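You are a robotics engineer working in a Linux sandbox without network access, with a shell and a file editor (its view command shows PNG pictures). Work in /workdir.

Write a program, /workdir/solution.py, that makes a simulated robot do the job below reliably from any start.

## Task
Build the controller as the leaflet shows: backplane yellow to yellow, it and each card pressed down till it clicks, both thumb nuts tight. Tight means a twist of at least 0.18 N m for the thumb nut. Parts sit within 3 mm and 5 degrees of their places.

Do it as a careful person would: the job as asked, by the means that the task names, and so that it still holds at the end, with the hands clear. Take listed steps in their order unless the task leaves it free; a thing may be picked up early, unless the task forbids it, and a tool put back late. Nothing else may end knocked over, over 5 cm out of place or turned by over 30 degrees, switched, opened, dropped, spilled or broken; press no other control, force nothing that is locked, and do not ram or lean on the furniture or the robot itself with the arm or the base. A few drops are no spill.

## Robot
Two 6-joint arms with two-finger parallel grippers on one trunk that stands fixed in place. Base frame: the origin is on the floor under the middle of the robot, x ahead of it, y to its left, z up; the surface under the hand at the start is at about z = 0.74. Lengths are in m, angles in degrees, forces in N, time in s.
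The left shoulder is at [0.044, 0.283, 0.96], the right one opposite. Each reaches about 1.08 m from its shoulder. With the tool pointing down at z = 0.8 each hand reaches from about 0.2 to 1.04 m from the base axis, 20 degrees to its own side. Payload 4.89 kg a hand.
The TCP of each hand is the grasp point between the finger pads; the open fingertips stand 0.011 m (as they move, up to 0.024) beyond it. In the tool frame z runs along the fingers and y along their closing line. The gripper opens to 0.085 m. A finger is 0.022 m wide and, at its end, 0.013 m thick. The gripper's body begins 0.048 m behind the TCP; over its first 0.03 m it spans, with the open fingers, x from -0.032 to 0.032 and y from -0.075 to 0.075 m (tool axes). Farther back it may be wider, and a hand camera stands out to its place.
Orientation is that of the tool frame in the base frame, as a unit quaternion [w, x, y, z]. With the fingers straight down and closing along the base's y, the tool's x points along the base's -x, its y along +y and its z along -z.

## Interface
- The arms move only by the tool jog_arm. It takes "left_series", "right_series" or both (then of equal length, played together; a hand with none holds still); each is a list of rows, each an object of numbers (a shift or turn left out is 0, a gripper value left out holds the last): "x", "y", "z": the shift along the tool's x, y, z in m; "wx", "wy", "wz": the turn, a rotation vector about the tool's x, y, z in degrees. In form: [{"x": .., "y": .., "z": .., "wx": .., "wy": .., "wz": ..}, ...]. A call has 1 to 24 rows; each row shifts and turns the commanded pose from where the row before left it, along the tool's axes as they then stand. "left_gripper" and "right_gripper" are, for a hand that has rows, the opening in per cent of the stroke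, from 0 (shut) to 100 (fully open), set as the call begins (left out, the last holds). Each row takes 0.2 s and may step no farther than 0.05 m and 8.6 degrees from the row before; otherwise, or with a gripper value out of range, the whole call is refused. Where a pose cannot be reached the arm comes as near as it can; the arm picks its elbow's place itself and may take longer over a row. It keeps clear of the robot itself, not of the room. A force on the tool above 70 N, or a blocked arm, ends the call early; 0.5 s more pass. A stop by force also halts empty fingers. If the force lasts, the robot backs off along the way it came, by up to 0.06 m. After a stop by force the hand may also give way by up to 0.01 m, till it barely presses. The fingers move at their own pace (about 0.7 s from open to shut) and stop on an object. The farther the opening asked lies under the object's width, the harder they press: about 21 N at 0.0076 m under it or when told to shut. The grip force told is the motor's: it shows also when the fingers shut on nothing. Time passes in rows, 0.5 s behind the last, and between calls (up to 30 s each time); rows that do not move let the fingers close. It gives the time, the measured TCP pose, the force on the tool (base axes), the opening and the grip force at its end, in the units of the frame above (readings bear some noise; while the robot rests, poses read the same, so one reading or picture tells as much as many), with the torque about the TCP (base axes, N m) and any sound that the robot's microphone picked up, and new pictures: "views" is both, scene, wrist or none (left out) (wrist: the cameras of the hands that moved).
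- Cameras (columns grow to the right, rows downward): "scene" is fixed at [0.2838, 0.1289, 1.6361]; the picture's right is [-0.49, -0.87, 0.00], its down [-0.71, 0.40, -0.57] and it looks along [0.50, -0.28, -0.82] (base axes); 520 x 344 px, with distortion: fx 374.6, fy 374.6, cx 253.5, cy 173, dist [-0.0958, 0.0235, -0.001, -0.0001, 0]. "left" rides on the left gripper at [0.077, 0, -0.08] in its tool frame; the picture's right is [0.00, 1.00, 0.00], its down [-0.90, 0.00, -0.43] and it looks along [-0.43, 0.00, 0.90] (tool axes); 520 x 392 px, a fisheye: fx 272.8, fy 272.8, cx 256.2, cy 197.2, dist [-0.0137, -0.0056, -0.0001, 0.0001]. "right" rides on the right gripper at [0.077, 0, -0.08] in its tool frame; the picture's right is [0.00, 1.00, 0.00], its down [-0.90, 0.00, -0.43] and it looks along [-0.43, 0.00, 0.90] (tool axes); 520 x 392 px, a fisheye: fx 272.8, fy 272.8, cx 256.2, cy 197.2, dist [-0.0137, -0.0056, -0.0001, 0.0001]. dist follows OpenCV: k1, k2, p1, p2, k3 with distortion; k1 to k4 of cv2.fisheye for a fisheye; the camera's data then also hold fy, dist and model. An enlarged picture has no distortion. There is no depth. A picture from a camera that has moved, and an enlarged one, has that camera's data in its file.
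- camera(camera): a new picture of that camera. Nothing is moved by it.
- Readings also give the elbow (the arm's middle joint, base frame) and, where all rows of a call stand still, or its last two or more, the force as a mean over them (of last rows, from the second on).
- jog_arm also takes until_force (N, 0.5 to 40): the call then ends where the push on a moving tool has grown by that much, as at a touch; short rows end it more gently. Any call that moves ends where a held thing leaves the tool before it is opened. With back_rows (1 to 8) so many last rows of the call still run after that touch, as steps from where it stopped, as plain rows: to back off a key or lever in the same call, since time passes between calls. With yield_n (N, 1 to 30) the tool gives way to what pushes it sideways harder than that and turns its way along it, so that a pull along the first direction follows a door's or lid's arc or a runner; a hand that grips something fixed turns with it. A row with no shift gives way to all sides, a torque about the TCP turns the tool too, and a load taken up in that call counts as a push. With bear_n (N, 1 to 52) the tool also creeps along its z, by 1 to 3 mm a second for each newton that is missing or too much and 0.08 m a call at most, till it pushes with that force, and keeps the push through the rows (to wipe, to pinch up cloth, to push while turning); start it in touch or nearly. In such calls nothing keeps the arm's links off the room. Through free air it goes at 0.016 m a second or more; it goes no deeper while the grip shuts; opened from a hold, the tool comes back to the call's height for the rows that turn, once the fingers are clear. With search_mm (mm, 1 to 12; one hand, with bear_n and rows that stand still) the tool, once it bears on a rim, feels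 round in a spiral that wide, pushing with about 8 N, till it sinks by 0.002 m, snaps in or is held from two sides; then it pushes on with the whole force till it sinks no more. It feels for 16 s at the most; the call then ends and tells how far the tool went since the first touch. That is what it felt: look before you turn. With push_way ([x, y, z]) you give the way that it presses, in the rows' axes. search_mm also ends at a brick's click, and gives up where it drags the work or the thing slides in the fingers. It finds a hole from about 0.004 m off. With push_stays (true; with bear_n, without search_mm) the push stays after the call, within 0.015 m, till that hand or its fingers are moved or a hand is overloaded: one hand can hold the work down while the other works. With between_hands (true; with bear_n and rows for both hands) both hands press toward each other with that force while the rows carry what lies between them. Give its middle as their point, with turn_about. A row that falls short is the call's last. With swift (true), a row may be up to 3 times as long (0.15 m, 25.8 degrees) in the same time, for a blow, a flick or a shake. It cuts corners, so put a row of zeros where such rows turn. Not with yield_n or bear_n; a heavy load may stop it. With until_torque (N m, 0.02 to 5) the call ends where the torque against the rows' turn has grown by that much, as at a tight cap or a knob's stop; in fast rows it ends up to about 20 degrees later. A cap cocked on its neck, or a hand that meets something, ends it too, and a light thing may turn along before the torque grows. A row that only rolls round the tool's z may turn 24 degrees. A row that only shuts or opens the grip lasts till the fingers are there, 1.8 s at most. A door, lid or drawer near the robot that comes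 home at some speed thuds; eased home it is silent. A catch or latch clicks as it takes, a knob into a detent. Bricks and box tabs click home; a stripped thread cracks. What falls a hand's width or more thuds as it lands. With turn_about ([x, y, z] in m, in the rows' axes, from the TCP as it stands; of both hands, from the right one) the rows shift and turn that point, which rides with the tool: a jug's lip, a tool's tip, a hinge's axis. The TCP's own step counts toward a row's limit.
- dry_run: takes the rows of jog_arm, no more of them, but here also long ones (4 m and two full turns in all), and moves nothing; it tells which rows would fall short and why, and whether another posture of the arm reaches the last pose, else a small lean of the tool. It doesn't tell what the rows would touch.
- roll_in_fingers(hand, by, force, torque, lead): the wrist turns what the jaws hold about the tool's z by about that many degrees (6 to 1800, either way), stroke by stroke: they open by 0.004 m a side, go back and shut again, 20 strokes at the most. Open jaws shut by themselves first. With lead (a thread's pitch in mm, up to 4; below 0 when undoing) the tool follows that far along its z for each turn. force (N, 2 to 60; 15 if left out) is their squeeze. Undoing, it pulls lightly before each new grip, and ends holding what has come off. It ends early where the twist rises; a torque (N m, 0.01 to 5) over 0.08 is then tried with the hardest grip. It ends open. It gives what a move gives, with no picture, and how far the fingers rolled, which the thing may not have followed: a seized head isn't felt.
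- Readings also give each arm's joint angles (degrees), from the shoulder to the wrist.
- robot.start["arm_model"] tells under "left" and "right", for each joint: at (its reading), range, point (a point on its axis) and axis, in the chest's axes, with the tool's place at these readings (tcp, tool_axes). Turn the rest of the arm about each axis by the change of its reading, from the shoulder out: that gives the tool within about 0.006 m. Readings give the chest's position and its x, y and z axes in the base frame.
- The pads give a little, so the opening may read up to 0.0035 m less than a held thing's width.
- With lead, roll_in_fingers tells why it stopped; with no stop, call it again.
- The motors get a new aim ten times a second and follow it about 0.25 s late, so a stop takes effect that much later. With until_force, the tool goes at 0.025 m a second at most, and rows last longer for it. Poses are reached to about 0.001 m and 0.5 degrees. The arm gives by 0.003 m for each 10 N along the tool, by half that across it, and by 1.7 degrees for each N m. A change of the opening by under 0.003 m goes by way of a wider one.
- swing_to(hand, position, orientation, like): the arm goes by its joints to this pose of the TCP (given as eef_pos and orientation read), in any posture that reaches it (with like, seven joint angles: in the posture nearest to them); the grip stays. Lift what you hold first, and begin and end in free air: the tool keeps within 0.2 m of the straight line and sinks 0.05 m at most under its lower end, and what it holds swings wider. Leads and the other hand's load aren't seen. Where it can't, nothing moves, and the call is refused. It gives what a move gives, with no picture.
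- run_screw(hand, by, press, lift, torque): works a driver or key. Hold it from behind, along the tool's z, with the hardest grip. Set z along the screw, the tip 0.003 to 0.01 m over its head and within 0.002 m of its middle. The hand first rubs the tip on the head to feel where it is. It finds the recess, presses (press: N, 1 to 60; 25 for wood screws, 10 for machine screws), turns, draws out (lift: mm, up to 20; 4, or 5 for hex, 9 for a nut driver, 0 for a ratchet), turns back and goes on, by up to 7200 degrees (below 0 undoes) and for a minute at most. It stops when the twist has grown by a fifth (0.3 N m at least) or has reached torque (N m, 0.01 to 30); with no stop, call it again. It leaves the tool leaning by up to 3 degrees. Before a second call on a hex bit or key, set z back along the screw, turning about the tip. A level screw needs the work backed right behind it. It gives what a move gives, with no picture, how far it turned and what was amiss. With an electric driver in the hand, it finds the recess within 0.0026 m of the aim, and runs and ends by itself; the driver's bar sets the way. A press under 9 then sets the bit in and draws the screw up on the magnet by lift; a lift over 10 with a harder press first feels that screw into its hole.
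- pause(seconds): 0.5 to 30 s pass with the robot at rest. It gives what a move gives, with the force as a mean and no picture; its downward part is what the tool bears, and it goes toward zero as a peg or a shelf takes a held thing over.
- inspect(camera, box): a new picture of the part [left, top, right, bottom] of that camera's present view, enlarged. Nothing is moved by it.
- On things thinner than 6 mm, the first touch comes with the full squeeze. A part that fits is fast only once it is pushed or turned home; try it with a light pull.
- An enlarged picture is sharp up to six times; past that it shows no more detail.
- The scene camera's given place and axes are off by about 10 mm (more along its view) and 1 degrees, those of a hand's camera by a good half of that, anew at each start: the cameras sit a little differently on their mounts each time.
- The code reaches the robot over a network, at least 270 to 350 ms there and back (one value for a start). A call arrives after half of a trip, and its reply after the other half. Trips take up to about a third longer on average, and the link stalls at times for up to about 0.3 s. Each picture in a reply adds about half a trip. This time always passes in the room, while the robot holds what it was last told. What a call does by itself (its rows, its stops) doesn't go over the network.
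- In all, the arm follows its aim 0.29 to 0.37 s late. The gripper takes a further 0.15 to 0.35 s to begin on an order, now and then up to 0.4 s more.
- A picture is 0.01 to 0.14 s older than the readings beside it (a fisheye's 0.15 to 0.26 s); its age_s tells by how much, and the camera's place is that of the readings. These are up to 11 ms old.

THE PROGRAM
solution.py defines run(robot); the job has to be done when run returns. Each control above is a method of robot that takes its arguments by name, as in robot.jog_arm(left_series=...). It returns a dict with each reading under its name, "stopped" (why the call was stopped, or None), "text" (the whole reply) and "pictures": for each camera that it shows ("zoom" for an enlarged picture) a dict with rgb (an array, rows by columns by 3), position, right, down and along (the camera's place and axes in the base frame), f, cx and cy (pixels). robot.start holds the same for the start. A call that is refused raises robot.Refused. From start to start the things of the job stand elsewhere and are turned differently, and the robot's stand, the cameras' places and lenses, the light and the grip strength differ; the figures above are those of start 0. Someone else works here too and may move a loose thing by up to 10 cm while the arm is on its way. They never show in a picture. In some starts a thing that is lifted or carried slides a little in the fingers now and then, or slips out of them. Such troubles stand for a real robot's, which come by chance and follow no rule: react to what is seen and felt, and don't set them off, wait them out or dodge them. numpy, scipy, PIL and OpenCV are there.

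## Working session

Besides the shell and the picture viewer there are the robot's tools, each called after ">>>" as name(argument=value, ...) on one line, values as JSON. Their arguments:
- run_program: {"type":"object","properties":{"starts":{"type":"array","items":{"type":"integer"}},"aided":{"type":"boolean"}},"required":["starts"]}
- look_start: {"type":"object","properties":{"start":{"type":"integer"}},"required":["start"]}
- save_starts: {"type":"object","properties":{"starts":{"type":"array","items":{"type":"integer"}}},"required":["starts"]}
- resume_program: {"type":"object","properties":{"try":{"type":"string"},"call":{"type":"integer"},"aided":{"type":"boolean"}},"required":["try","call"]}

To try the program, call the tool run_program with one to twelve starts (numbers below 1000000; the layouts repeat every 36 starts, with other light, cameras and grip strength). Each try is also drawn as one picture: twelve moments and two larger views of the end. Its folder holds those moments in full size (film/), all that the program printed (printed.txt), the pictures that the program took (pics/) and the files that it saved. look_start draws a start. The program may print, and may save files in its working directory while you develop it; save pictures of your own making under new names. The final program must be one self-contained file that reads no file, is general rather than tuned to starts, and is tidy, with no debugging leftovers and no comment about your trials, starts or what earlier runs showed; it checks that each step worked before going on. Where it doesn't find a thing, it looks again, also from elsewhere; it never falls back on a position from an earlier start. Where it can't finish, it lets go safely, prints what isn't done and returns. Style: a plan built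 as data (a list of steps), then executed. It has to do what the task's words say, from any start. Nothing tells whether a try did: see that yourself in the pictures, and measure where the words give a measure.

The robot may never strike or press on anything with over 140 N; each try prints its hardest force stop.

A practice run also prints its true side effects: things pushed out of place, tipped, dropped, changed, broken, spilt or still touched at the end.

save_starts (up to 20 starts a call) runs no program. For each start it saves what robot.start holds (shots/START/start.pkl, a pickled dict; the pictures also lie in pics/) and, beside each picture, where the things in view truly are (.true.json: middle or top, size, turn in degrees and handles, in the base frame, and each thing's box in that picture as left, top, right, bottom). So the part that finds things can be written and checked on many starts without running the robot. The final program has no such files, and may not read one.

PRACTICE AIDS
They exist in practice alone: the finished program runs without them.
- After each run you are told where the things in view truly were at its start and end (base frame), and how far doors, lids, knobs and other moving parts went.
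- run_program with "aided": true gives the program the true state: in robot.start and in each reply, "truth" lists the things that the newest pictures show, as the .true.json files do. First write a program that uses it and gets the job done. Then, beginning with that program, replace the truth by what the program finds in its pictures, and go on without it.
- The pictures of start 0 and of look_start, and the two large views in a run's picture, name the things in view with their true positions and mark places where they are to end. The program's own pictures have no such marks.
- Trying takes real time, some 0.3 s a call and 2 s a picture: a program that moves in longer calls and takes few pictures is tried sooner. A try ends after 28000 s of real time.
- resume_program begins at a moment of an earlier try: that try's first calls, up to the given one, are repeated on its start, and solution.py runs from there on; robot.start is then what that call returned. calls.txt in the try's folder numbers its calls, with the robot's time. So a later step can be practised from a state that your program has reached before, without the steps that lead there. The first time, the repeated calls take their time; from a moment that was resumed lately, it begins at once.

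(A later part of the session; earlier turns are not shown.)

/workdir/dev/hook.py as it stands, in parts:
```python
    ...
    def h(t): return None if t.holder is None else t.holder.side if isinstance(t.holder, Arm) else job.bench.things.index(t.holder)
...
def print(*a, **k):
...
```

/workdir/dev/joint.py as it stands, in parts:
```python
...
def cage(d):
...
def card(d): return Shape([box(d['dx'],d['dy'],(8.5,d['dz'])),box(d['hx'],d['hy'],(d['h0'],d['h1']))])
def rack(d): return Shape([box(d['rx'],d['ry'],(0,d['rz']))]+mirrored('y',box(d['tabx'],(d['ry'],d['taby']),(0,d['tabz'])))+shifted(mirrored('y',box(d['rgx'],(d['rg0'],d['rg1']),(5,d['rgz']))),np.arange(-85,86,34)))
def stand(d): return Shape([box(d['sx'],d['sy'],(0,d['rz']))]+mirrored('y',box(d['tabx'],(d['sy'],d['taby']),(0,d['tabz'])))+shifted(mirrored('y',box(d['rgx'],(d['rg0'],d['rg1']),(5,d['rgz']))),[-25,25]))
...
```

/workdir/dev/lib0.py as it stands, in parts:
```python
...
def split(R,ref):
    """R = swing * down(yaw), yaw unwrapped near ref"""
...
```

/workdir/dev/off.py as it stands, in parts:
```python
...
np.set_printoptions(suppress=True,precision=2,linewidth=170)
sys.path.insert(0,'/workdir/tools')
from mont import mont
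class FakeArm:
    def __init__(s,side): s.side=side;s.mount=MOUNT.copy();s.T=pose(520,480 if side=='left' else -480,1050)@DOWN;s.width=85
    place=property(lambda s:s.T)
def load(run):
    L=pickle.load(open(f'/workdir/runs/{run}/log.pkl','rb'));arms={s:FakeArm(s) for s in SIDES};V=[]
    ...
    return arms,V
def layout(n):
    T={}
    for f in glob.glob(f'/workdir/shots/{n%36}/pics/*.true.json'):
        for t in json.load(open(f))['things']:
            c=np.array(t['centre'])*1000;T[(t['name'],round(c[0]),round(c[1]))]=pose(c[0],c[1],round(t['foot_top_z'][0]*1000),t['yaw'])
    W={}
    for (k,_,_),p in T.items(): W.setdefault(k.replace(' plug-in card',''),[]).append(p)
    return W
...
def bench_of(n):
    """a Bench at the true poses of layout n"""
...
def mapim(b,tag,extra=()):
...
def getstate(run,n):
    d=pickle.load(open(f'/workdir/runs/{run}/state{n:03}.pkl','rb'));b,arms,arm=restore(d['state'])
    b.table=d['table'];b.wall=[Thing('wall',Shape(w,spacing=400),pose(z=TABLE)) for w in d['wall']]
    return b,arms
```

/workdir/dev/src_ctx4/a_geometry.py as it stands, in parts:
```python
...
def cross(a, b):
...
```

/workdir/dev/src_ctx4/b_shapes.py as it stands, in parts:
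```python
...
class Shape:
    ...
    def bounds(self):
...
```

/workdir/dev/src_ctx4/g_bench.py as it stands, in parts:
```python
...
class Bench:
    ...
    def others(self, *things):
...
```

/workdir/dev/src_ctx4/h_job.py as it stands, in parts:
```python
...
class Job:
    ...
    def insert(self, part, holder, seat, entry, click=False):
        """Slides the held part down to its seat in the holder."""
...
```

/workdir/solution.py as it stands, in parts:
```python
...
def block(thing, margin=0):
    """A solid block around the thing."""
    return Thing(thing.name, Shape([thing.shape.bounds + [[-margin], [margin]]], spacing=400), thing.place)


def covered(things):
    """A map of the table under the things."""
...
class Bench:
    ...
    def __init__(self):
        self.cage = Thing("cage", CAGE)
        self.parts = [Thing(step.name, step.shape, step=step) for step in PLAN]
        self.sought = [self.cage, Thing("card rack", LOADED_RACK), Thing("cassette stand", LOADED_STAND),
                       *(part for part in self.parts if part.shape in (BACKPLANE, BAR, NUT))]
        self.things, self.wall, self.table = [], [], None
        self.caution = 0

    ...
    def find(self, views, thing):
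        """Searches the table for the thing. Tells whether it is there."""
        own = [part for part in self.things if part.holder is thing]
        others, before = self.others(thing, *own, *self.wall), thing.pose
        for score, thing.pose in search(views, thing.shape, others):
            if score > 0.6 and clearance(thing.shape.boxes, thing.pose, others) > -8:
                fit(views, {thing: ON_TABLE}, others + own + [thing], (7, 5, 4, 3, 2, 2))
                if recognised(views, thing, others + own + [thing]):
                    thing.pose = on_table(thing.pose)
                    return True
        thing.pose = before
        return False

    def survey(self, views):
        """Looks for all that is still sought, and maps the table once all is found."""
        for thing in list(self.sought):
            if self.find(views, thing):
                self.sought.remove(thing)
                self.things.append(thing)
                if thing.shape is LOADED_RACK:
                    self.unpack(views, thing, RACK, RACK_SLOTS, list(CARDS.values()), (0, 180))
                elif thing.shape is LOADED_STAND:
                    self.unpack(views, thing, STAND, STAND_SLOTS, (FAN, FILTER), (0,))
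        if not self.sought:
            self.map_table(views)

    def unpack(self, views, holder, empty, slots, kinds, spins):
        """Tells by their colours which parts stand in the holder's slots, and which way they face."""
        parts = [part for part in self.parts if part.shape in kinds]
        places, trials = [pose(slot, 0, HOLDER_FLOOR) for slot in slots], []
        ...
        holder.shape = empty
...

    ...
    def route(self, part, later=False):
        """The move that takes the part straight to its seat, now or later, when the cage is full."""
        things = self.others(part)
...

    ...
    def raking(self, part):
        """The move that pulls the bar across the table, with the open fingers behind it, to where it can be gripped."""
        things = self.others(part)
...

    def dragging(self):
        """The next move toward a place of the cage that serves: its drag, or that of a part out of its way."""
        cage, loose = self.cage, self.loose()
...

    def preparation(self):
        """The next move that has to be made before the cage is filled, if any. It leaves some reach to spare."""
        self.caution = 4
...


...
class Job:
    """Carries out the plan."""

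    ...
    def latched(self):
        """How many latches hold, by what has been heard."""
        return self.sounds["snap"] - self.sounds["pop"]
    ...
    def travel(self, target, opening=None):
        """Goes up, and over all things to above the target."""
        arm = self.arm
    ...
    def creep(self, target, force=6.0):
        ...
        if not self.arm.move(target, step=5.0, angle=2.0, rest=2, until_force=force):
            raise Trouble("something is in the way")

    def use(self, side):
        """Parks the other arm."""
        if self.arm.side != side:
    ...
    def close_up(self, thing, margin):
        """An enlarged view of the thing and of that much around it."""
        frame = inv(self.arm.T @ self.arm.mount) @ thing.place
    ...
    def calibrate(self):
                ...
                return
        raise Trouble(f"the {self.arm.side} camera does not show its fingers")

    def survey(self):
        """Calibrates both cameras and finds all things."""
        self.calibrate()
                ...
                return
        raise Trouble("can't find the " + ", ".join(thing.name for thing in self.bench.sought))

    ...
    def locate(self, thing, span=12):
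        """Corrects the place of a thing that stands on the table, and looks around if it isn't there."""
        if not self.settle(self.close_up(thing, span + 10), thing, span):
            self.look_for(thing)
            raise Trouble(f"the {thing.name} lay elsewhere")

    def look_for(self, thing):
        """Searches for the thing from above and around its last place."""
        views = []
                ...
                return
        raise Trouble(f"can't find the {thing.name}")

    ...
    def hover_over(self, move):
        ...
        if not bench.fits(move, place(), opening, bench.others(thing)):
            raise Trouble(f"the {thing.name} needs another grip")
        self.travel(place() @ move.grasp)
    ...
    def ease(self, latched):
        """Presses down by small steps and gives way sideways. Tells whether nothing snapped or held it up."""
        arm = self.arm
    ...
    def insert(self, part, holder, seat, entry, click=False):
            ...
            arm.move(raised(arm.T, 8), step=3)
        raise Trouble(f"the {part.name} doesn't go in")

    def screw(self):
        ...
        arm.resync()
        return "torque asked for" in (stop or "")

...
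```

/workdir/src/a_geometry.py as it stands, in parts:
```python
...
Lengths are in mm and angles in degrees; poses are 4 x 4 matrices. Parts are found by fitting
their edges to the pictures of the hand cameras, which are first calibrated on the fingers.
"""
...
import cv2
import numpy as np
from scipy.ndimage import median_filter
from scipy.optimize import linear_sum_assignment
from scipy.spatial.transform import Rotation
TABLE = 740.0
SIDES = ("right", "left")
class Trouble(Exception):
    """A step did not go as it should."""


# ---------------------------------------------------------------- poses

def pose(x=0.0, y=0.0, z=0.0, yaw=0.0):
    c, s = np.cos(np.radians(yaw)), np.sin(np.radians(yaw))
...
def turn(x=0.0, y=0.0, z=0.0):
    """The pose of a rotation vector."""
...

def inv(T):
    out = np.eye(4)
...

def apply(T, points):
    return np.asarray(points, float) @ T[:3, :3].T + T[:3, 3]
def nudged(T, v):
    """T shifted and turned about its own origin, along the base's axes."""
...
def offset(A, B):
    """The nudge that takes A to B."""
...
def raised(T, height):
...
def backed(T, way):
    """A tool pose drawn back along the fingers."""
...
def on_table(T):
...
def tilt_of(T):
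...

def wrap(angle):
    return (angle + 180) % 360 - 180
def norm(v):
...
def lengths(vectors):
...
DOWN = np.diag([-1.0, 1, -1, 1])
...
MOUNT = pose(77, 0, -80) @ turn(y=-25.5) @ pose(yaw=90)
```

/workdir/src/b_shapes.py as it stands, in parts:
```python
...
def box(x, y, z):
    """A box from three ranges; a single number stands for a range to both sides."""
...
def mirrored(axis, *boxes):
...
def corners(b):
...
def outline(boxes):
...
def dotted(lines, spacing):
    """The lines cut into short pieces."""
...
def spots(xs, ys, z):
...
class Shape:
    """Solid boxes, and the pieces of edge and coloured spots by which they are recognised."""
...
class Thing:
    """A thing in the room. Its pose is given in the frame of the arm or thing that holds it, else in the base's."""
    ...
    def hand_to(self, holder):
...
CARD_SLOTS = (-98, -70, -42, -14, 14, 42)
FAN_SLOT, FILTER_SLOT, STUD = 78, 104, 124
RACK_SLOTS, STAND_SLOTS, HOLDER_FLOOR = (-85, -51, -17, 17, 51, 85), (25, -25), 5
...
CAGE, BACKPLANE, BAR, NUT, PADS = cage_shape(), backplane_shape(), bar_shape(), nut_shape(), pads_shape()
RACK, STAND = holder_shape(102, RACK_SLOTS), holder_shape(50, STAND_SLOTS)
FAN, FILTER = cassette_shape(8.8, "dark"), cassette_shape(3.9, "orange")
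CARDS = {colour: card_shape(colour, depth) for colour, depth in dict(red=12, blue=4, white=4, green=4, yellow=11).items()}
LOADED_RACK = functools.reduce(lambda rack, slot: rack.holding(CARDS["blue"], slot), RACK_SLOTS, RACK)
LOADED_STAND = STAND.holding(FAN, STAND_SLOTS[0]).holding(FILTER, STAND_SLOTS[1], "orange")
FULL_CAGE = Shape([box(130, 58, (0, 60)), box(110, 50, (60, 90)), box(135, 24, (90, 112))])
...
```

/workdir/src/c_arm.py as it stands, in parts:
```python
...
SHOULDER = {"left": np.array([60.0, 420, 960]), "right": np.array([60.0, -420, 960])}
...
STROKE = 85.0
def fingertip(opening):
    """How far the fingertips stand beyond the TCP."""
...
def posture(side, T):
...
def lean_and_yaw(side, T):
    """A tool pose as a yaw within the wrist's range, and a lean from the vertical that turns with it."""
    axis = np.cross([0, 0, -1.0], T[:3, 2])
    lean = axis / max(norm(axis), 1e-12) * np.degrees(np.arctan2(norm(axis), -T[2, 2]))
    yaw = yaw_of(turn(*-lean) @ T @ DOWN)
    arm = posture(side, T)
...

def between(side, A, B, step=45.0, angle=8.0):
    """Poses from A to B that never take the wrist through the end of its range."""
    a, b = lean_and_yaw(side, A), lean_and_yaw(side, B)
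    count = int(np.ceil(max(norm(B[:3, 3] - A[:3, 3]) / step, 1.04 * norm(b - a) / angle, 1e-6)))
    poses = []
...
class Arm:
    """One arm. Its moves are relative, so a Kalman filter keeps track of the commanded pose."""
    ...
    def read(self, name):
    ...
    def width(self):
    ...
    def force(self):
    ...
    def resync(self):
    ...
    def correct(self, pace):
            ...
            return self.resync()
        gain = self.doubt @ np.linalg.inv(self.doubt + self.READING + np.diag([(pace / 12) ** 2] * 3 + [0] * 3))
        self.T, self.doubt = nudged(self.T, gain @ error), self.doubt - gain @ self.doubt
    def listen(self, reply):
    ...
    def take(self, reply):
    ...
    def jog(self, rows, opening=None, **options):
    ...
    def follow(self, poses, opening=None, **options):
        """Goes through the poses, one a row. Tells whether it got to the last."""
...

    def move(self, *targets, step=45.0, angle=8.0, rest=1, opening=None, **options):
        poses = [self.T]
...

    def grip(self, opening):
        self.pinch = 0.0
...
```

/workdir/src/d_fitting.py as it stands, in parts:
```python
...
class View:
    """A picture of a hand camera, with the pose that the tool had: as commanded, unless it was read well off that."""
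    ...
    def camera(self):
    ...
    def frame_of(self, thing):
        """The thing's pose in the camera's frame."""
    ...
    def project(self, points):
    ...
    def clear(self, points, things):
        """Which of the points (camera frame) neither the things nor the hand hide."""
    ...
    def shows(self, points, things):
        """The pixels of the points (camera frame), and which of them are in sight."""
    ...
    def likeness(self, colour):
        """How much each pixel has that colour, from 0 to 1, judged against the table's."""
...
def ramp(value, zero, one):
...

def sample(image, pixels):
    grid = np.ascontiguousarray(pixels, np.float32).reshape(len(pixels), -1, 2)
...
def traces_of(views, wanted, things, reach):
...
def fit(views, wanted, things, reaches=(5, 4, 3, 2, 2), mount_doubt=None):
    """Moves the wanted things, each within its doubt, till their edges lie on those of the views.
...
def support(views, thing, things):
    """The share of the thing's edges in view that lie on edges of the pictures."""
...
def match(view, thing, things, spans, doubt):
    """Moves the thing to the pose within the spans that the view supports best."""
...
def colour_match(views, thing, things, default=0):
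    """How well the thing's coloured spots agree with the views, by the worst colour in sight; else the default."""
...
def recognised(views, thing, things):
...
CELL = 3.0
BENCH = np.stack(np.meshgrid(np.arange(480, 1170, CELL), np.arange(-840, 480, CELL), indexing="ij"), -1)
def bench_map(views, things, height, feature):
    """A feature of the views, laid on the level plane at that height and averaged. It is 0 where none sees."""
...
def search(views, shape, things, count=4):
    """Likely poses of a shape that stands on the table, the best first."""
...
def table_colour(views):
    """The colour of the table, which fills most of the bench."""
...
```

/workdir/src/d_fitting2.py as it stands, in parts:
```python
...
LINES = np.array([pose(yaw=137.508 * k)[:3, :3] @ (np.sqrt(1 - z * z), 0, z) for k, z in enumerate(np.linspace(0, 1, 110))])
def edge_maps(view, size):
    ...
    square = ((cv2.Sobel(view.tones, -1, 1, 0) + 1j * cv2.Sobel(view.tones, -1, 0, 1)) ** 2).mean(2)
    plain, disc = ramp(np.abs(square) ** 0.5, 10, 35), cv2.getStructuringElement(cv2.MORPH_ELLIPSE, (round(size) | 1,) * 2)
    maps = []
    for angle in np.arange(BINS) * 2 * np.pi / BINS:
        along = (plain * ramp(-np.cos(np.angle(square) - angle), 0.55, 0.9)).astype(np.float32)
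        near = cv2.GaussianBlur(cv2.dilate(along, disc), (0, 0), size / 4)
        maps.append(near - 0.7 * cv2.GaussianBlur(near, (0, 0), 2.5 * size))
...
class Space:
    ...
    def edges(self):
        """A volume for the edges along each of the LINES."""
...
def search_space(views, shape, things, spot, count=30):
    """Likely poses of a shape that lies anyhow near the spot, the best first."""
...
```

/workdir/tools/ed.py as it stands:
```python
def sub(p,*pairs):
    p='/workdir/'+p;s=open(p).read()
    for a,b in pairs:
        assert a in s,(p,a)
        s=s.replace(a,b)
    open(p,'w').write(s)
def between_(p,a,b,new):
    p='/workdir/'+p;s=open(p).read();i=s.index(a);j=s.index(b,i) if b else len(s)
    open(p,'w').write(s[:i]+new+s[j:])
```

```bash
cd /workdir; cat dev/x5.py; cat runs/025_start14/log.txt | cut -c1-170 | sed -n 1,75p
```

```text
def run(robot):
    job = Job(robot); b = job.bench
    job.survey()
    rng = np.random.default_rng(int(abs(b.cage.pose[1, 3]) * 1000))
    order = list(rng.permutation([1, 2, 3, 4, 6])[:3]) + [rng.choice([7, 8]), rng.choice([0, 9, 10])]
    for n, k in enumerate(order):
        part = b.parts[k]
        try:
            move = b.route(part) or next(b.takes(part, part.step.hold, part.step.hold.lean, b.others(part)), None)
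            if not move: continue
            job.grasp(move); arm = job.arm
            try:
                mode = rng.choice(["rise", "way", "way", "cage"])
                arm.move(raised(arm.T, move.hold.rise if mode != "rise" else rng.uniform(45, 95)), step=10)
                target = (move.goal if move.goal is not None else b.seat(part)) @ move.grasp
                way = [passable(arm.side, T, job.load, b.wall) for T in [arm.T] + between(arm.side, arm.T, target, 10)]
                if mode != "rise":
                    arm.move(way[0], step=20)
                    end = way[-1] if mode == "cage" else way[rng.integers(len(way))]
                    arm.move(pose(*rng.normal(0, 5, 2), -15) @ end)
                arm.grip(60)
            except Trouble as t: say('trouble', t)
            spot = part.place[:3, 3].copy(); at = part.place.copy()
            part.hand_to(None); b.things.remove(part)
            arm.move(raised(arm.T, 30))
            first = DEV['n']
            for lx, ly in ((0, 0), (0, -22), (25, -8), (0, 22), (-25, -8)):
                T = turn(lx, ly) @ DOWN
                aim = (T @ turn(y=-15))[:3, 2]
                T[:3, 3] = np.r_[spot[:2], TABLE + 50] - 290 * aim - T[:3, :3] @ MOUNT[:3, 3]
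                job.travel(T, 85)
                px = job.lenses[arm.side].project(apply(inv(arm.T @ arm.mount), np.r_[spot[:2], TABLE + 50]))
                job.enlarged(px, 300)
            pickle.dump(dict(k=k, at=at, views=list(range(first, DEV['n'])), mode=mode), open(f'drop{n}.pkl', 'wb'))
            say('DROP', part.name, mode, spot, first)
        except Trouble as t:
            say('trouble', t); job.arm.move(raised(job.arm.T, 30), opening=40)
[14 24s v5] prep carry thumb nut left lean 0 from [ 683. -185.] to [732. 222.] 39s
[16 57s v6]   fit thumb nut  [ 2.3 -3.  -0.1 -0.  -0.  -0. ] sup 0.74 col 0.94 err [ 2.2 -1.1 -0.3] yaw -79.0 tilt 0
[20 67s v7]   fit thumb nut  [-1.8 -0.3 -0.3  0.   0.   0. ] sup 0.74 col 0.95 err [ 0.4 -1.4 -0.5] yaw -79.0 tilt 0
[23 74s v7]   grip 0 Ft [-1.2 -0.1 -0.7] M [ 1.6  1.5 -5. ] w 26.4
[29 92s v7]   touch 4.0 short F [0.2 0.7 1. ]
[30 94s v7]   grip 42 Ft [-0.3  0.2 -0.5] M [-1. -0.  3.] w 42.7
[31 96s v7] prep drag cage right lean 0 from [ 822. -239.] to [ 762. -239.] 38s
[35 136s v8]   fit cage  [-0.7  1.4  2.4  0.  -0.   0.2] sup 0.75 col 1.00 err [1.8 3.4 2.6] yaw 0.3 tilt 0
[39 146s v9]   fit cage  [ 3.8 -0.6 -0.9  0.  -0.  -0.2] sup 0.75 col 0.99 err [ 2.1 -0.4 -0.7] yaw 0.1 tilt 0
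[42 155s v9]   grip 0 Ft [ 0.  -2.6 -0.2] M [1.9 8.7 3. ] w 11.9
[44 161s v9]   grip 28 Ft [-0.3 -0.1  0.7] M [-1.9 -0.5 -2. ] w 27.6
[46 163s v10]   fit cage  [ 2.5  2.  -0.2 -0.  -0.  -0.5] sup 0.73 col 0.00 err [ 0.2 -0.5  0.1] yaw 0.7 tilt 0
[46 163s v10] prep rake retaining bar right lean 20 from [1008. -250.] to [ 945. -259.] 4s
[49 176s v11]   fit retaining bar  [-1.4 -1.2  0.  -0.  -0.   0.3] sup 0.87 col 1.00 err [-0.5  0.4 -0.1] yaw 0.3 tilt 0
[53 186s v12]   fit retaining bar  [-0.   0.4  1.  -0.  -0.  -0.1] sup 0.92 col 0.96 err [-0.8  0.3  0.9] yaw 0.2 tilt 0
[57 197s v12] prep carry thumb nut left lean 0 from [732. 222.] to [696. 222.] 8s
[61 216s v13]   fit thumb nut  [-0.5 -0.5  0.1 -0.  -0.  -0. ] sup 0.77 col 0.95 err [ 0.5 -1.4 -0.1] yaw 80.0 tilt 0
[65 226s v14]   fit thumb nut  [ 1.4 -0.3  0.4 -0.  -0.  -0. ] sup 0.75 col 0.98 err [ 1.9 -1.7  0.2] yaw 80.0 tilt 0
[68 233s v14]   grip 0 Ft [0.2 0.5 0.9] M [-1.  2. -2.] w 26.1
[74 249s v14]   touch 3.3 short F [ 0.4 -0.8  0.2]
[75 251s v14]   grip 42 Ft [-0.5 -0.2  0.3] M [ 1.  4. -1.] w 42.4
[76 253s v14] prep none 3s
[76 253s v14] == carry backplane right lean 0 from [ 733. -514.] to [ 758. -213.]
[80 266s v15]   fit backplane  [-1.1 -1.5  1.2 -0.1 -0.1 -0. ] sup 0.82 col 0.76 err [-0.3 -1.   0.8] yaw -0.1 tilt 0
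[84 276s v16]   fit backplane  [ 0.1 -0.1  0.4 -0.  -0.1  0. ] sup 0.90 col 0.83 err [-0.1 -1.1 -0. ] yaw -0.1 tilt 0
[87 284s v16]   grip 0 Ft [-0.3  1.1  0.1] M [ 1.5 -1.7 -2. ] w 38.4
[91 293s v17]   fit cage  [ 1.1 -1.5  0.   0.  -0.  -0. ] sup 0.83 col 1.00 err [-1.1 -1.9  0.3] yaw 0.7 tilt 0
[95 304s v18]   fit cage  [-2.2  1.7  0.9 -0.   0.  -0. ] sup 0.75 col 0.00 err [0.1 0.6 1.2] yaw 0.6 tilt 0
[95 304s v18]   fit backplane HELD [ 0.   0.8  0.3 -0.1  0.1 -0. ] sup 0.72 col 0.81 err [ 1.1  0.4 -0.1] yaw 0.6 tilt 0
[97 310s v18]    ! heard: snap
[97 310s v18]   touch 2.7 short F [-1.2 -1.7  0. ]
[97 310s v18]   ease False Ft [ 1.6 -1.4 -0. ] M [-29.8  -4.2  11.1] w 38.4
[97 310s v18]   down at 0.7
[98 312s v18]   grip 43 Ft [-0.4  1.1 -0.1] M [ 3.2 -0.3 -0. ] w 42.8
[99 314s v18] == carry red card right lean 0 from [790.  33.] to [ 741. -144.]
[102 319s v19]   fit card rack  [ 2.9 -1.2  1.3 -0.1  0.2  0. ] sup 0.66 col 0.97 
[105 329s v20]   fit red card  [-1.9  0.1  0.4 -0.2  1.2 -0.1] sup 0.83 col 0.95 err [-0.9  2.   0.7] yaw -0.0 tilt 1
[108 336s v20]   grip 0 Ft [0.1 0.3 0. ] M [-5.  1.  0.] w 12.0
[112 344s v21]   fit cage  [-2.3  1.7 -1.5  0.1  0.  -0.2] sup 0.81 col 1.00 err [ 1.1  2.2 -1.2] yaw 0.5 tilt 0
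[115 355s v22]   fit cage  [ 2.1 -1.5 -0.   0.1 -0.  -0.2] sup 0.77 col 0.95 err [ 0.2 -0.2  0.2] yaw 0.3 tilt 0
[115 355s v22]   fit red card HELD [ 0.1  1.9 -0.1  0.2 -0.1 -0.1] sup 0.89 col 0.96 err [ 0.   2.8 -1.2] yaw -0.6 tilt 0
[117 362s v22]   touch 1.2 short F [-0.7 -1.6 -0.2]
[126 378s v22]   ease True Ft [2.2 0.1 0.5] M [-1.  17.2 -1. ] w 12.0
[128 382s v22]   touch 11.6 short F [-1.3  0.1 -1.5]
[137 399s v22]    ! heard: snap
[137 399s v22]   ease True Ft [ 1.1 -0.  -2.5] M [-8.2  4.2 -3. ] w 12.0
[137 399s v22]   down at -0.1
[138 401s v22]   grip 13.2 Ft [ 1.1 -0.2  0.7] M [-2.9 -0.7  2. ] w 13.4
[139 403s v22] == carry blue card right lean 10 from [789. 132.] to [ 748. -171.]
[142 407s v23]   fit card rack  [-1.8  2.3  0.   0.2  0.3  0.1] sup 0.75 col 0.91 
[145 418s v24]   fit blue card  [ 0.7 -0.  -0.5 -0.1  0.7  0.2] sup 0.88 col 0.96 err [ 1.  -1.5 -0.2] yaw 0.4 tilt 1
[148 426s v24]   grip 0 Ft [-0.7  0.3  0.8] M [-0.1 -0.1  5.1] w 12.5
[152 434s v25]   fit cage  [-1.   2.   1.1  0.1 -0.1  0.3] sup 0.80 col 0.95 err [2.8 1.3 1.3] yaw 0.5 tilt 0
[155 444s v26]   fit cage  [ 1.6 -2.2  1.7  0.1 -0.2  0.2] sup 0.75 col 0.97 err [ 1.1 -0.6  1.9] yaw 0.8 tilt 0
[155 444s v26]   fit blue card HELD [-0.3  0.6 -2.1 -0.2  0.2 -0.1] sup 0.55 col 0.99 err [ 1.2 -0.3 -0.3] yaw 0.4 tilt 1
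[158 452s v26]   touch 21.6 short F [ 1.6  0.1 -0.5]
[167 468s v26]   ease True Ft [-0.5  0.3 -0.5] M [ 3.6  2.5 11.5] w 11.9
[170 474s v26]   touch 6.8 short F [0.5 0.7 0.5]
[173 480s v26]    ! heard: snap
[173 480s v26]   ease False Ft [-2.3  2.1 -2.7] M [ 4.2 -1.2  4.3] w 11.9
[173 480s v26]   down at 0.0
[174 482s v26]    ! heard: pop
[174 482s v26]   grip 13.2 Ft [0.3 0.4 0. ] M [-2.2 -1.5 -2.6] w 13.5
[178 488s v27]   fit cage  [ 0.2 -1.4  0.   0.   0.1 -0.4] sup 0.77 col 0.98 err [-0.1 -1.4  0.3] yaw 0.3 tilt 0
[181 497s v28]   fit red card  [-1.1 -0.3  0.1  0.   0.6  0.1] sup 0.89 col 0.94 err [-1.2  2.7 -1.1] yaw 0.4 tilt 0
[184 503s v28]    ! heard: snap
[184 503s v28]   touch 7.2 short F [ 0.8 -0.4  0.2]
[184 503s v28]   ease False Ft [-0.7 -0.6 -0.2] M [-0.5  1.9  2. ] w 0.2
[184 503s v28]   down at 1.3
[185 505s v28] == carry white card right lean 0 from [791. -36.] to [ 753. -199.]
[188 509s v29]   fit card rack  [ 1.   2.1 -1.8  0.   0.1 -0.2] sup 0.72 col 0.81 
[191 518s v30]   fit white card  [-0.6 -3.9  0.   0.1 -0.1  0.2] sup 0.73 col 0.57 err [-0.7 -0.5  0.3] yaw 0.1 tilt 1
[194 525s v30]   grip 0 Ft [ 0.5 -0.4 -0.2] M [-1.  1.  0.] w 12.1
[198 532s v31]   fit cage  [-4.5  4.5  1.1  0.1  0.1  0.2] sup 0.83 col 0.95 err [3.2 4.  1.4] yaw 0.5 tilt 0
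[201 542s v32]   fit cage  [ 2.6 -3.   0.6  0.1  0.   0.1] sup 0.80 col 0.94 err [0.9 0.8 0.8] yaw 0.6 tilt 0
```

```bash
cd /workdir
cat > src/e_planning.py <<'E'


# ---------------------------------------------------------------- room to move

HOVER, FAR = 25.0, 30.0
BENCH_TOP = Thing("table", Shape([box(2000, 2000, (-50, 0))], spacing=4000), pose(z=TABLE))
JOINT = box(56, 56, 56)


def apart(boxes, others, frames):
    """For each frame, how far each of the other boxes lies from each of the boxes, along the boxes' axes."""
    middles = (frames[:, :3, :3] @ others.mean(1).T + frames[:, :3, 3:])[:, :, None]
    spans = (np.abs(frames[:, :3, :3]) @ np.ptp(others, axis=1).T / 2)[:, :, None]
    return (np.abs(middles - boxes.mean(1).T[..., None]) - spans - np.ptp(boxes, axis=1).T[..., None] / 2).max(1)


def gap(boxes, others, frames):
    """The least distance between two sets of boxes, of which the second lies in each of the frames."""
    return np.maximum(apart(boxes, others, frames), apart(others, boxes, inv(frames)).transpose(0, 2, 1)).min((1, 2))


def clearance(boxes, frames, things):
    """How far the things are from the boxes in each of the frames; FAR at the most."""
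    back, hull = inv(frames.reshape(-1, 4, 4)), np.array([[boxes[:, 0].min(0), boxes[:, 1].max(0)]])
    least = np.full(len(back), FAR)
    for thing in things:
        places = back @ thing.place
        near = np.flatnonzero(gap(hull, thing.shape.bounds[None], places) < least)
        for some in np.array_split(near, len(near) // 500 + 1) if len(near) else ():
            least[some] = np.minimum(least[some], gap(boxes, thing.shape.boxes, places[some]))
    return least.reshape(frames.shape[:-2])


def finger_boxes(width, opening):
    """The room that the fingers take as they shut from an opening to a width."""
    inner, outer, tip = width / 2, opening / 2, fingertip(width)
    return np.array(mirrored("y", box(7, (inner, outer + 7), (tip - 4, tip)),
                             box(11, (inner, outer + 13), (tip - 38, tip - 4))))


def hand_boxes(opening):
    inner, tip = opening / 2, fingertip(opening)
    return np.array([box(20, inner + 20, (-50, tip - 34)), box(15, inner + 38, (-50, tip - 42)),
                     box(20, 76, (-120, -42)), box(38, 45, (-240, -48)), box((-56, 102), 25, (-125, -72))])


def wrist_points(side, T):
    wrist, knuckle, end, elbow = posture(side, T).joints
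    return np.stack([wrist, knuckle, (knuckle + end) / 2, end, 0.8 * end + 0.2 * elbow], -2)


def strain(side, T, caution):
    """How near the arm is to its limits; infinite past them."""
    arm, lean = posture(side, T), 180 - tilt_of(T)
    roll = np.abs(arm.roll)
    effort = 0.25 * np.maximum(0, 45 - arm.spare) + 0.2 * np.maximum(0, roll - 140) + 0.01 * roll + 0.5 * lean
    return np.where((arm.spare > 6 + caution) & (roll < 172.5 - caution / 4) & (lean < 62), effort, np.inf)


def hardship(side, T, hold, opening, things, caution, margin):
    """How hard it is to come to each of the tool poses and to leave it, with that margin to the things."""
    effort = strain(side, T, caution)

    def add(cost):
        left = effort < np.inf
        effort[left] += cost(T[left], margin[left])

    def cramp(room, least):
        return np.where(room > least, 2 * np.maximum(0, 7 - room), np.inf)

    fingers, hand, solid = finger_boxes(hold.width, opening), hand_boxes(opening), things + [BENCH_TOP]
    add(lambda T, _: np.maximum(strain(side, backed(T, HOVER), caution), strain(side, raised(T, hold.rise), caution))
        - strain(side, T, caution))
    add(lambda T, _: np.where(clearance(fingers, T, [BENCH_TOP]) > 0.4, 0, np.inf))
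    add(lambda T, more: cramp(clearance(hand, T, solid), 3 + more))
    add(lambda T, more: cramp(clearance(fingers, T, things), 1 + more))
    add(lambda T, _: cramp(clearance(JOINT[None], placed(wrist_points(side, T)), solid).min(1), 8))
    add(lambda T, _: cramp(clearance(np.r_[fingers, hand], backed(T, HOVER), things), 1))
    return effort


def cells(points):
    """The indices of these points in the maps of the bench."""
    index = np.rint((points[..., :2] - BENCH[0, 0]) / CELL).astype(int)
    return tuple(np.moveaxis(np.clip(index, 0, np.array(BENCH.shape[:2]) - 1), -1, 0))


def heights(things, margin=0):
    """A map of the things' tops, widened by the margin. It is 0 where there are none."""
    tops = np.zeros(BENCH.shape[:2], np.float32)
    solids = [apply(thing.place, corners(b)) for thing in things for b in thing.shape.boxes]
    for points in sorted(solids, key=lambda points: points[:, 2].max()):
        cv2.fillConvexPoly(tops, cv2.convexHull(np.c_[cells(points)[::-1]].astype(np.int32)), points[:, 2].max())
    return cv2.dilate(tops, disc(2 * margin / CELL))


def inland(mask):
    """How far each cell lies within a mask of the bench."""
    return cv2.distanceTransform(mask.astype(np.uint8), cv2.DIST_L2, 3) * CELL


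def skimming(side, way, points, relief, wall, slope):
    """The way lifted so that these points of the tool pass over the relief, and drawn back into reach and off the wall."""
    lowest, rows = way[:, 2, 3].copy(), np.arange(len(way))
    for _ in range(60):
        joints = (wrist_points(side, way)[:, :, None] + corners(JOINT) * [0.7, 0.7, 1]).reshape(len(way), -1, 3)
        body = np.concatenate([points @ way[:, :3, :3].transpose(0, 2, 1) + way[:, None, :3, 3], joints], 1)
        least = np.maximum(lowest, way[:, 2, 3] + (relief[cells(body)] - body[..., 2]).max(1))
        lift = (least - slope * np.maximum(0, np.abs(rows[:, None] - rows) - 0.5)).max(1) - way[:, 2, 3]
        way[:, 2, 3] += lift
        stuck = (posture(side, way).spare < 6) | (wall[cells(body)] > body[..., 2] + lift[:, None]).any(1)
        if not stuck.any():
            break
        back = SHOULDER[side][:2] - way[stuck, :2, 3]
        way[stuck, :2, 3] += 4 * back / lengths(back)[:, None]
    return [*way, raised(way[-1], least[-1] - way[-1, 2, 3])]
E
cat > src/f_plan.py <<'E'


# ---------------------------------------------------------------- the plan

UPRIGHT, UPSIDE_DOWN = (np.eye(4),), (turn(x=180),)
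ON_A_FACE, ON_AN_EDGE = (turn(y=90), turn(y=-90)), (turn(x=90), turn(x=-90))
ALONG_X, ALONG_Y, ALL_ROUND = (90, -90), (0, 180), range(0, 360, 20)


@dataclass(frozen=True, eq=False)
class Grip:
    """An arm, and its tool's pose in the frame of the thing that it holds."""
    side: str
    hold: object
    grasp: np.ndarray
    effort: float


class Hold:
    """Grips from above on a thing that lies in one of some attitudes, with the fingertips down to one of the points.

    The tool is turned by one of the yaws and leans about its closing line by up to lean. The openings are the
    thing's width, that of the fingers as they come and that as they go. Rise is the lift that frees the thing.
    """

    def __init__(self, points, yaws, lean, openings, rise=95, attitudes=UPRIGHT, seats=True, effort=0, clear_of=None):
        (self.width, self.opening, self.release), self.rise, self.seats = openings, rise, seats
        grasps = np.array([inv(attitude) @ self.from_above(apply(attitude, point), yaw, angle) for attitude, point, yaw, angle
                           in itertools.product(attitudes, points, yaws, range(-lean, lean + 1, 5))])
        if clear_of:
            hand = np.r_[finger_boxes(self.width + 3, self.opening), hand_boxes(self.opening)]
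            grasps = grasps[clearance(hand, grasps, [Thing("", clear_of, np.eye(4))]) > 0.8]
        self.grips = [Grip(side, self, grasp, effort) for side in SIDES for grasp in grasps]

    def from_above(self, point, yaw, lean):
        c, s = np.cos(np.radians(lean)), abs(np.sin(np.radians(lean)))
        corner = max(9 * c + 7 * s, 5 * c + 11 * s)
        return raised(pose(*point, yaw), corner) @ DOWN @ turn(y=lean) @ pose(z=9 - fingertip(self.width))


@dataclass(frozen=True)
class Step:
    """A part and its seat in the cage."""
    name: str
    shape: Shape
    x: float
    z: float
    entry: float            # the height over the seat at which it begins to slide in
    finish: str             # "click", "rest" or "screw"
    holds: tuple            # for the part as it is laid out
    spare_holds: tuple      # for the part once it has fallen
    top: tuple              # where it is pressed down
    drop: float = 0         # the height over the seat at which it is let go, if it slides in guides
    spins: tuple = (0,)     # the yaws that leave it as it was

    @property
    def attitudes(self):
        return ON_A_FACE if self.drop else UPRIGHT


def plate_holds(shape):
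    """Holds for a card or a cassette that has fallen: by the ends or faces of its handle, or by its rim."""
    (_, _, low), (half, end, top) = shape.boxes[0]
    (_, _, foot), (thin, side, _) = shape.boxes[1]
    spare = functools.partial(Hold, clear_of=shape)
    ends, faces, rim = (2 * end + 0.5, 2 * end + 18, 2 * end + 9), (2 * half + 0.5, 26, 17), (2 * thin + 0.3, 20, 14)
    return (*(spare(spots([way * depth for depth in (half - 1, half - 4)], [0], z), ALONG_Y, 60, ends, attitudes=[lying])
              for way, lying in zip((1, -1), ON_A_FACE) for z in (top - 5, top - 1.5)),
            spare([(0, 0, top - 10)], ALONG_Y, 45, ends, effort=5),
            spare(spots([0], [-14, 0, 14], top - 10), ALONG_X, 60, faces, effort=5),
            *(spare([(0, way * (end - 14), top - 5)], ALONG_X, 40, faces, attitudes=[lying], effort=10)
              for way, lying in zip((1, -1), ON_AN_EDGE)),
            *(spare([(0, way * (side - 12), z) for z in (foot + 10, low - 30, low - 14)], ALONG_X, 50, rim,
                    attitudes=[lying], seats=False, effort=25) for way, lying in zip((1, -1), ON_AN_EDGE)),
            spare(spots([0], [-25, 0, 25], 13), ALONG_X, 50, rim, attitudes=UPSIDE_DOWN, seats=False, effort=25))


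def card_step(colour, slot):
    return Step(f"{colour} card", CARDS[colour], slot, 14.5, 38, "click", (BY_CARD_HANDLE,), plate_holds(CARDS[colour]),
                (0, 0, 86.6), drop=13)


BY_CONNECTORS = Hold([(0, -2, 2.8)], ALONG_X, 25, (38.3, 43, 43))
BY_ONE_CONNECTOR = Hold(spots(range(-70, 71, 28), [-6], 3.5), ALONG_Y, 50, (65.3, 80, 75), seats=False)
BY_CARD_HANDLE = Hold([(0, 0, 75)], ALONG_X, 40, (12.2, 21, 16))
BY_FAN_HANDLE = Hold([(0, 0, 82)], ALONG_X, 35, (11.9, 26, 16))
BY_FILTER_HANDLE = Hold(spots([0], [-18, 18], 80.5), ALONG_X, 35, (7.9, 24, 12))
BY_BAR = tuple(Hold([(-x * way, 0, 1)], [90 - 90 * way], 30, (18.2, 30, 28), 25, effort=0.4 * x)
               for x in (28, 50) for way in (1, -1))
BY_FALLEN_BAR = (Hold(spots(range(-70, 71, 35), [0], 1.5), ALONG_Y, 45, (18.2, 32, 28), seats=False, effort=25),
                 *(Hold(spots([-40, 0, 40], [-6 * way], 4.85), ALONG_Y, 20, (10.1, 26, 26), attitudes=[lying], seats=False)
                   for way, lying in zip((1, -1), ON_AN_EDGE)))
BY_NUT = (Hold([(0, 0, 1.5)], ALL_ROUND, 0, (26.6, 42, 40), 25),
          Hold([(0, 0, 1.5)], ALL_ROUND, 50, (26.6, 42, 40), 25, seats=False))
BY_FALLEN_NUT = (Hold([(0, 0, 6)], ALL_ROUND, 60, (26.6, 38, 34), seats=False, effort=10),
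                 Hold([(0, 0, 12.8)], ALL_ROUND, 60, (26.6, 42, 34), attitudes=UPSIDE_DOWN, seats=False))
BY_RAIL = Hold(spots([-14, 14], [-52.2, 52.2], 44), ALONG_Y, 25, (11.6, 28, 28), 25)

PLAN = [
    Step("backplane", BACKPLANE, -28, 11, 4, "click", (BY_CONNECTORS,), (BY_ONE_CONNECTOR,), (14, -6, 11.2)),
    *map(card_step, ("red", "blue", "white", "green", "green", "yellow"), CARD_SLOTS),
    Step("air filter", FILTER, FILTER_SLOT, 8, 51, "rest", (BY_FILTER_HANDLE,), plate_holds(FILTER), (0, 0, 93.4), drop=18),
    Step("fan cassette", FAN, FAN_SLOT, 8, 51, "rest", (BY_FAN_HANDLE,), plate_holds(FAN), (0, 0, 93.4), drop=18),
    Step("retaining bar", BAR, 0, 102, 16, "rest", BY_BAR, BY_FALLEN_BAR, (0, 0, 9.7), spins=ALONG_Y),
    *(Step("thumb nut", NUT, x, 118, 0, "screw", BY_NUT, BY_FALLEN_NUT, None, spins=ALL_ROUND) for x in (-STUD, STUD)),
]
E
python3 - <<'E'
import sys;sys.path.insert(0,'/workdir/tools')
from ed import *
between_('src/a_geometry.py','def inv(T):','def apply','''def placed(points):
    """The poses that stand at these points."""
    T = np.tile(np.eye(4), points.shape[:-1] + (1, 1))
    T[..., :3, 3] = points
    return T


''')
sub('src/a_geometry.py',("import numpy as np\n","import numpy as np\nfrom numpy.linalg import inv\n"))
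sub('src/c_arm.py',("np.linalg.inv(","inv("))
sub('src/d_fitting.py',("def sample(image",'''def disc(size):
    return cv2.getStructuringElement(cv2.MORPH_ELLIPSE, (round(size) | 1,) * 2)


def sample(image'''))
sub('src/d_fitting2.py',("plain, disc = ramp(np.abs(square) ** 0.5, 10, 35), cv2.getStructuringElement(cv2.MORPH_ELLIPSE, (round(size) | 1,) * 2)\n    maps = []","plain, maps = ramp(np.abs(square) ** 0.5, 10, 35), []"),("cv2.dilate(along, disc)","cv2.dilate(along, disc(size))"))
E
mkdir -p /tmp/old; mv src/g_bench.py src/h_job.py /tmp/old/; python3 - <<'E'
import time;t=time.time()
exec(open('/workdir/dev/off.py').read())
print(time.time()-t)
for s in PLAN: print(s.name,[len(h.grips)//2 for h in s.holds],[len(h.grips)//2 for h in s.spare_holds])
E
```

```text
4.260014772415161
backplane [22] [252]
red card [34] [52, 96, 48, 86, 38, 142, 8, 8, 120, 120, 120]
blue card [34] [52, 96, 52, 96, 38, 142, 8, 8, 120, 120, 120]
white card [34] [52, 96, 52, 96, 38, 142, 8, 8, 120, 120, 120]
green card [34] [52, 96, 52, 96, 38, 142, 8, 8, 120, 120, 120]
green card [34] [52, 96, 52, 96, 38, 142, 8, 8, 120, 120, 120]
yellow card [34] [52, 96, 48, 88, 38, 142, 8, 8, 120, 120, 120]
air filter [60] [42, 96, 42, 96, 38, 142, 16, 16, 108, 108, 118]
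fan cassette [30] [0, 58, 0, 58, 38, 142, 0, 0, 108, 108, 118]
retaining bar [13, 13, 13, 13] [190, 54, 54]
thumb nut [18, 378] [450, 450]
thumb nut [18, 378] [450, 450]
```

```bash
cd /workdir; cat > src/g_bench.py <<'E'


# ---------------------------------------------------------------- the bench

ON_TABLE, ANYHOW = (5, 5, 0.05, 0.05, 0.05, 3), (6, 6, 6, 8, 8, 8)


def block(thing, margin=0):
    """A solid block around the thing."""
    return Thing(thing.name, Shape([thing.shape.bounds + [[-margin], [margin]]], spacing=400), thing.place)


def footprint(shape, inset=0):
    (x0, y0, z0), (x1, y1, z1) = shape.bounds + [[inset], [-inset]]
    return np.array(spots(np.linspace(x0, x1, 7), np.linspace(y0, y1, 3), z0) + spots((x0, x1), (y0, y1), z1))


def grounded(shape, T):
    """The pose moved up or down till the shape touches the table."""
    return raised(T, TABLE - min(apply(T, corners(b))[:, 2].min() for b in shape.boxes))


class Bench:
    """What lies where."""

    def __init__(self):
        self.cage = Thing("cage", CAGE)
        self.parts = [Thing(step.name, step.shape, step=step) for step in PLAN]
        self.sought = [self.cage, Thing("card rack", LOADED_RACK), Thing("cassette stand", LOADED_STAND),
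                       *(part for part in self.parts if part.shape in (BACKPLANE, BAR, NUT))]
        self.things, self.wall, self.table = [], [], None

    def others(self, *things):
        return [other for other in self.things + self.wall if other not in things]

    def loose(self):
        return [thing for thing in self.things if thing.step and not thing.holder]

    def astray(self):
        """The parts that lie otherwise than they were laid out."""
        return [part for part in self.loose() if part.step.drop or not np.allclose(part.pose, on_table(part.pose))]

    def to_do(self):
        return [part for part in self.parts if part.holder is not self.cage]

    def lose(self, part):
        part.hand_to(None)
        self.things.remove(part)

    def seats(self, part):
        return np.array([self.cage.pose @ pose(part.step.x, 0, part.step.z, spin) for spin in part.step.spins])

    def slots(self, part):
        """The holders and places of the free slots in which the part can stand."""
        slots = [(holder, holder.pose @ pose(x, 0, HOLDER_FLOOR, yaw)) for holder in self.things
                 for x in {RACK: RACK_SLOTS, STAND: STAND_SLOTS}.get(holder.shape, ()) for yaw in ALONG_Y]
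        taken = [other.place[:3, 3] for other in self.others(part) if other.step]
        return [(holder, place) for holder, place in slots
                if part.step.drop and lengths(taken - place[:3, 3]).min() > 10]

    def homes(self, part):
        """The slots, and the seat if it is the part's turn."""
        turn_of_part = part is self.to_do()[0] and part.step.finish != "screw"
        return self.slots(part) + [(self.cage, seat) for seat in self.seats(part) if turn_of_part]

    def straighten(self, part):
        """Puts the part into the slot or seat, or upright on the table, where it very nearly stands so."""
        for holder, place in self.homes(part) + [(None, on_table(part.place))]:
            error = offset(place @ pose(*part.shape.middle), part.place @ pose(*part.shape.middle))
            if norm(error[:2]) < 4 and abs(error[2]) < 5 and norm(error[3:]) < 5:
                part.pose, part.holder = place, None
                return part.hand_to(holder)

    # ---- things as they were laid out

    def find(self, views, thing):
        """Searches the table for the thing. Tells whether it is there."""
        own = [part for part in self.things if part.holder is thing]
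        others, before = self.others(thing, *own, *self.wall), thing.pose
        for score, thing.pose in search(views, thing.shape, others):
            if score > 0.6 and clearance(thing.shape.boxes, thing.pose, others) > -8:
                fit(views, {thing: ON_TABLE}, others + own + [thing], (7, 5, 4, 3, 2, 2))
                if recognised(views, thing, others + own + [thing]):
                    thing.pose = on_table(thing.pose)
                    return True
        thing.pose = before
        return False

    def survey(self, views):
        """Looks for all that is still sought, and maps the table once all is found."""
        for thing in list(self.sought):
            if self.find(views, thing):
                self.sought.remove(thing)
                self.things.append(thing)
                if thing.shape is LOADED_RACK:
                    self.unpack(views, thing, RACK, RACK_SLOTS, list(CARDS.values()), (0, 180))
                elif thing.shape is LOADED_STAND:
                    self.unpack(views, thing, STAND, STAND_SLOTS, (FAN, FILTER), (0,))
        if not self.sought:
            self.map_table(views)

    def unpack(self, views, holder, empty, slots, kinds, spins):
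        """Tells by their colours which parts stand in the holder's slots, and which way they face."""
        parts = [part for part in self.parts if part.shape in kinds]
        places, trials = [pose(slot, 0, HOLDER_FLOOR) for slot in slots], []
        for holder.pose in [holder.pose @ pose(yaw=spin) for spin in spins]:
            matches = np.array([[colour_match(views, replace(part, pose=place, holder=holder), self.things)
                                 for place in places] for part in parts])
            rows, columns = linear_sum_assignment(matches, maximize=True)
            trials.append((matches[rows, columns].sum(), holder.pose, columns))
        _, holder.pose, columns = max(trials, key=lambda trial: trial[0])
        holder.shape = empty
        for part, column in zip(parts, columns):
            part.pose, part.holder = places[column], holder
        self.things += parts

    def bareness(self, views):
        """A map that is above 0 on bare table, below 0 on anything unknown and 0 where the views don't see."""
        blocks = [block(thing, 10) for thing in self.things]
        return bench_map(views, blocks, 0, lambda view, pixels: sample(view.likeness("bare"), pixels) - 0.4)

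    def map_table(self, views):
        """Maps the table, and takes whatever stands behind it, such as the leaflet, for a sloping wall."""
        bare = self.bareness(views)
        foreign = cv2.morphologyEx((bare < 0).astype(np.uint8), cv2.MORPH_OPEN, np.ones((3, 3)))
        _, labels, stats, _ = cv2.connectedComponentsWithStats(foreign)
        foreign = (labels > 0) & (stats[labels, cv2.CC_STAT_AREA] > 250)
        labels = cv2.connectedComponents((~foreign).astype(np.uint8), connectivity=4)[1]
        begun = np.cumsum((bare > 0.3) | (heights(self.things) > 0), axis=0) > 0
        self.table = (labels == labels[cells(self.cage.pose[:3, 3])]) & begun
        within = cv2.erode(self.table.astype(np.uint8), np.ones((1, 21)))
        behind = foreign & (np.cumsum(within, axis=0) > 60)
        front = np.where(behind, BENCH[..., 0], 1400).min(0).reshape(-1, 10).min(1)
        usual = median_filter(front, 5)
        boxes = [box((x + back, x + 300), (y, y + 10 * CELL), (0, top))
                 for x, y in zip(np.clip(front, usual - 15, usual), BENCH[0, ::10, 1])
                 for back, top in ((-4, 50), (25, 130), (70, 270)) if x + back < BENCH[-1, 0, 0]]
        self.wall = [Thing("wall", Shape(boxes, spacing=400), pose(z=TABLE))] if boxes else []

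    # ---- parts that have fallen

    def strays(self, views):
        """The middles of the largest patches on the table that no known thing accounts for."""
        foreign = (self.bareness(views) < 0) & (inland(self.table) > 12)
        foreign = cv2.morphologyEx(foreign.astype(np.uint8), cv2.MORPH_CLOSE, disc(7))
        _, _, stats, middles = cv2.connectedComponentsWithStats(cv2.morphologyEx(foreign, cv2.MORPH_OPEN, disc(3)))
        largest = np.argsort(-stats[1:, cv2.CC_STAT_AREA])[:3] + 1
        return [np.r_[BENCH[0, 0] + CELL * middles[k, ::-1], TABLE] for k in largest]

    def ranked(self, views, part, starts):
        """The poses to which the part fits from these, the likeliest first, each with its likelihood."""
        things, found = self.things + [part], []
        for part.pose in starts:
            fit(views, {part: ANYHOW}, things, (10, 8, 6, 4, 3, 2, 2))
            found.append((likelihood(views, part, things), part.pose))
        return sorted(found, key=lambda entry: -entry[0])

    def guesses(self, views, part, spot):
        """Where the part may lie near the spot."""
        homes = [place for _, place in self.homes(part) if norm((place[:3, 3] - spot)[:2]) < 80]
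        found = self.ranked(views, part, homes + search_space(views, part.shape, self.things, spot))
        again = [start for _, place in distinct(found, part.shape)[:4] for start in lookalikes(part.shape, place)]
        found = sorted(found + self.ranked(views, part, again), key=lambda entry: -entry[0])
        return [place for score, place in distinct(found, part.shape)[:3] if score > 0.5]

    def confirm(self, views, part):
        """Fits the part to close views of its guessed place. Tells whether it is there."""
        score, part.pose = self.ranked(views, part, lookalikes(part.shape, part.pose))[0]
        if score < 0.75:
            return False
        if part.shape is BAR and tilt_of(part.pose) > 90:
            part.pose = turned(BAR, part.pose, x=180)
        if part.shape in CARDS.values() and not faces_front(views, part, self.things):
            part.pose = part.pose @ pose(yaw=180)
        if abs(grounded(part.shape, part.pose) - part.pose).max() < 3:
            part.pose = grounded(part.shape, part.pose)
        self.things.append(part)
        self.straighten(part)
        return True

    # ---- ways through the air

    def course(self, arm, target):
        """Poses that lead from over the tool to over the target. A load stays low, and off the table's edges."""
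        load = [thing for thing in self.things if thing.holder is arm]
        hand = outline(np.r_[finger_boxes(0, arm.width), hand_boxes(STROKE)])
        points = dotted(np.concatenate([hand] + [apply(part.pose, outline(part.shape.boxes)) for part in load]), 20)
        relief = np.maximum(heights(self.others(*load, *self.wall), 12) + 12, TABLE + (22 if load else 140))
        way = np.array([arm.T] + between(arm.side, arm.T, target, 25 if load else 42))
        way[1:-1, 2, 3] = way[[0, -1], 2, 3].min()
        aside = np.outer(np.sin(np.linspace(0, np.pi, len(way))), np.cross((target - arm.T)[:3, 3], (0, 0, 1)))
        ways = {bulge: skimming(arm.side, placed(bulge * aside) @ way, points.reshape(-1, 3), relief,
                                heights(self.wall, 6), 15 if load else 30)
                for bulge in ((0, 0.2, -0.2, 0.4, -0.4) if load else (0,))}

        def risk(bulge):
            track = (ways[bulge] @ load[0].pose)[:, :3, 3]
            return np.mean(track[:, 2] + 2 * np.maximum(0, 130 - inland(self.table)[cells(track)])) + 40 * abs(bulge)

        return ways[min(ways, key=risk) if load else 0]
E
cat > src/g_planner.py <<'E'


# ---------------------------------------------------------------- choosing moves

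RAKE_GAP = 8


@dataclass
class Move:
    """Takes a thing to a goal: to "install" it, "park" it in a slot, "lay" it down, "drag" it or "rake" it."""
    manner: str
    thing: Thing
    grip: Grip
    goal: np.ndarray = None


class Planner:
    """Chooses the arm, the grip and, where a part cannot go straight to its seat, the moves that come first."""

    def __init__(self, bench):
        self.bench, self.caution = bench, 0
        self.grip = None        # the one in use
        self.failed = []        # tool poses at which a grip has failed

    @contextlib.contextmanager
    def supposing(self, thing, place, without=()):
        before = thing.pose, self.bench.things
        thing.pose, self.bench.things = place, [other for other in self.bench.things if other not in without]
        try:
            yield
        finally:
            thing.pose, self.bench.things = before

    # ---- grips

    def efforts(self, grips, places, things, leaving=False):
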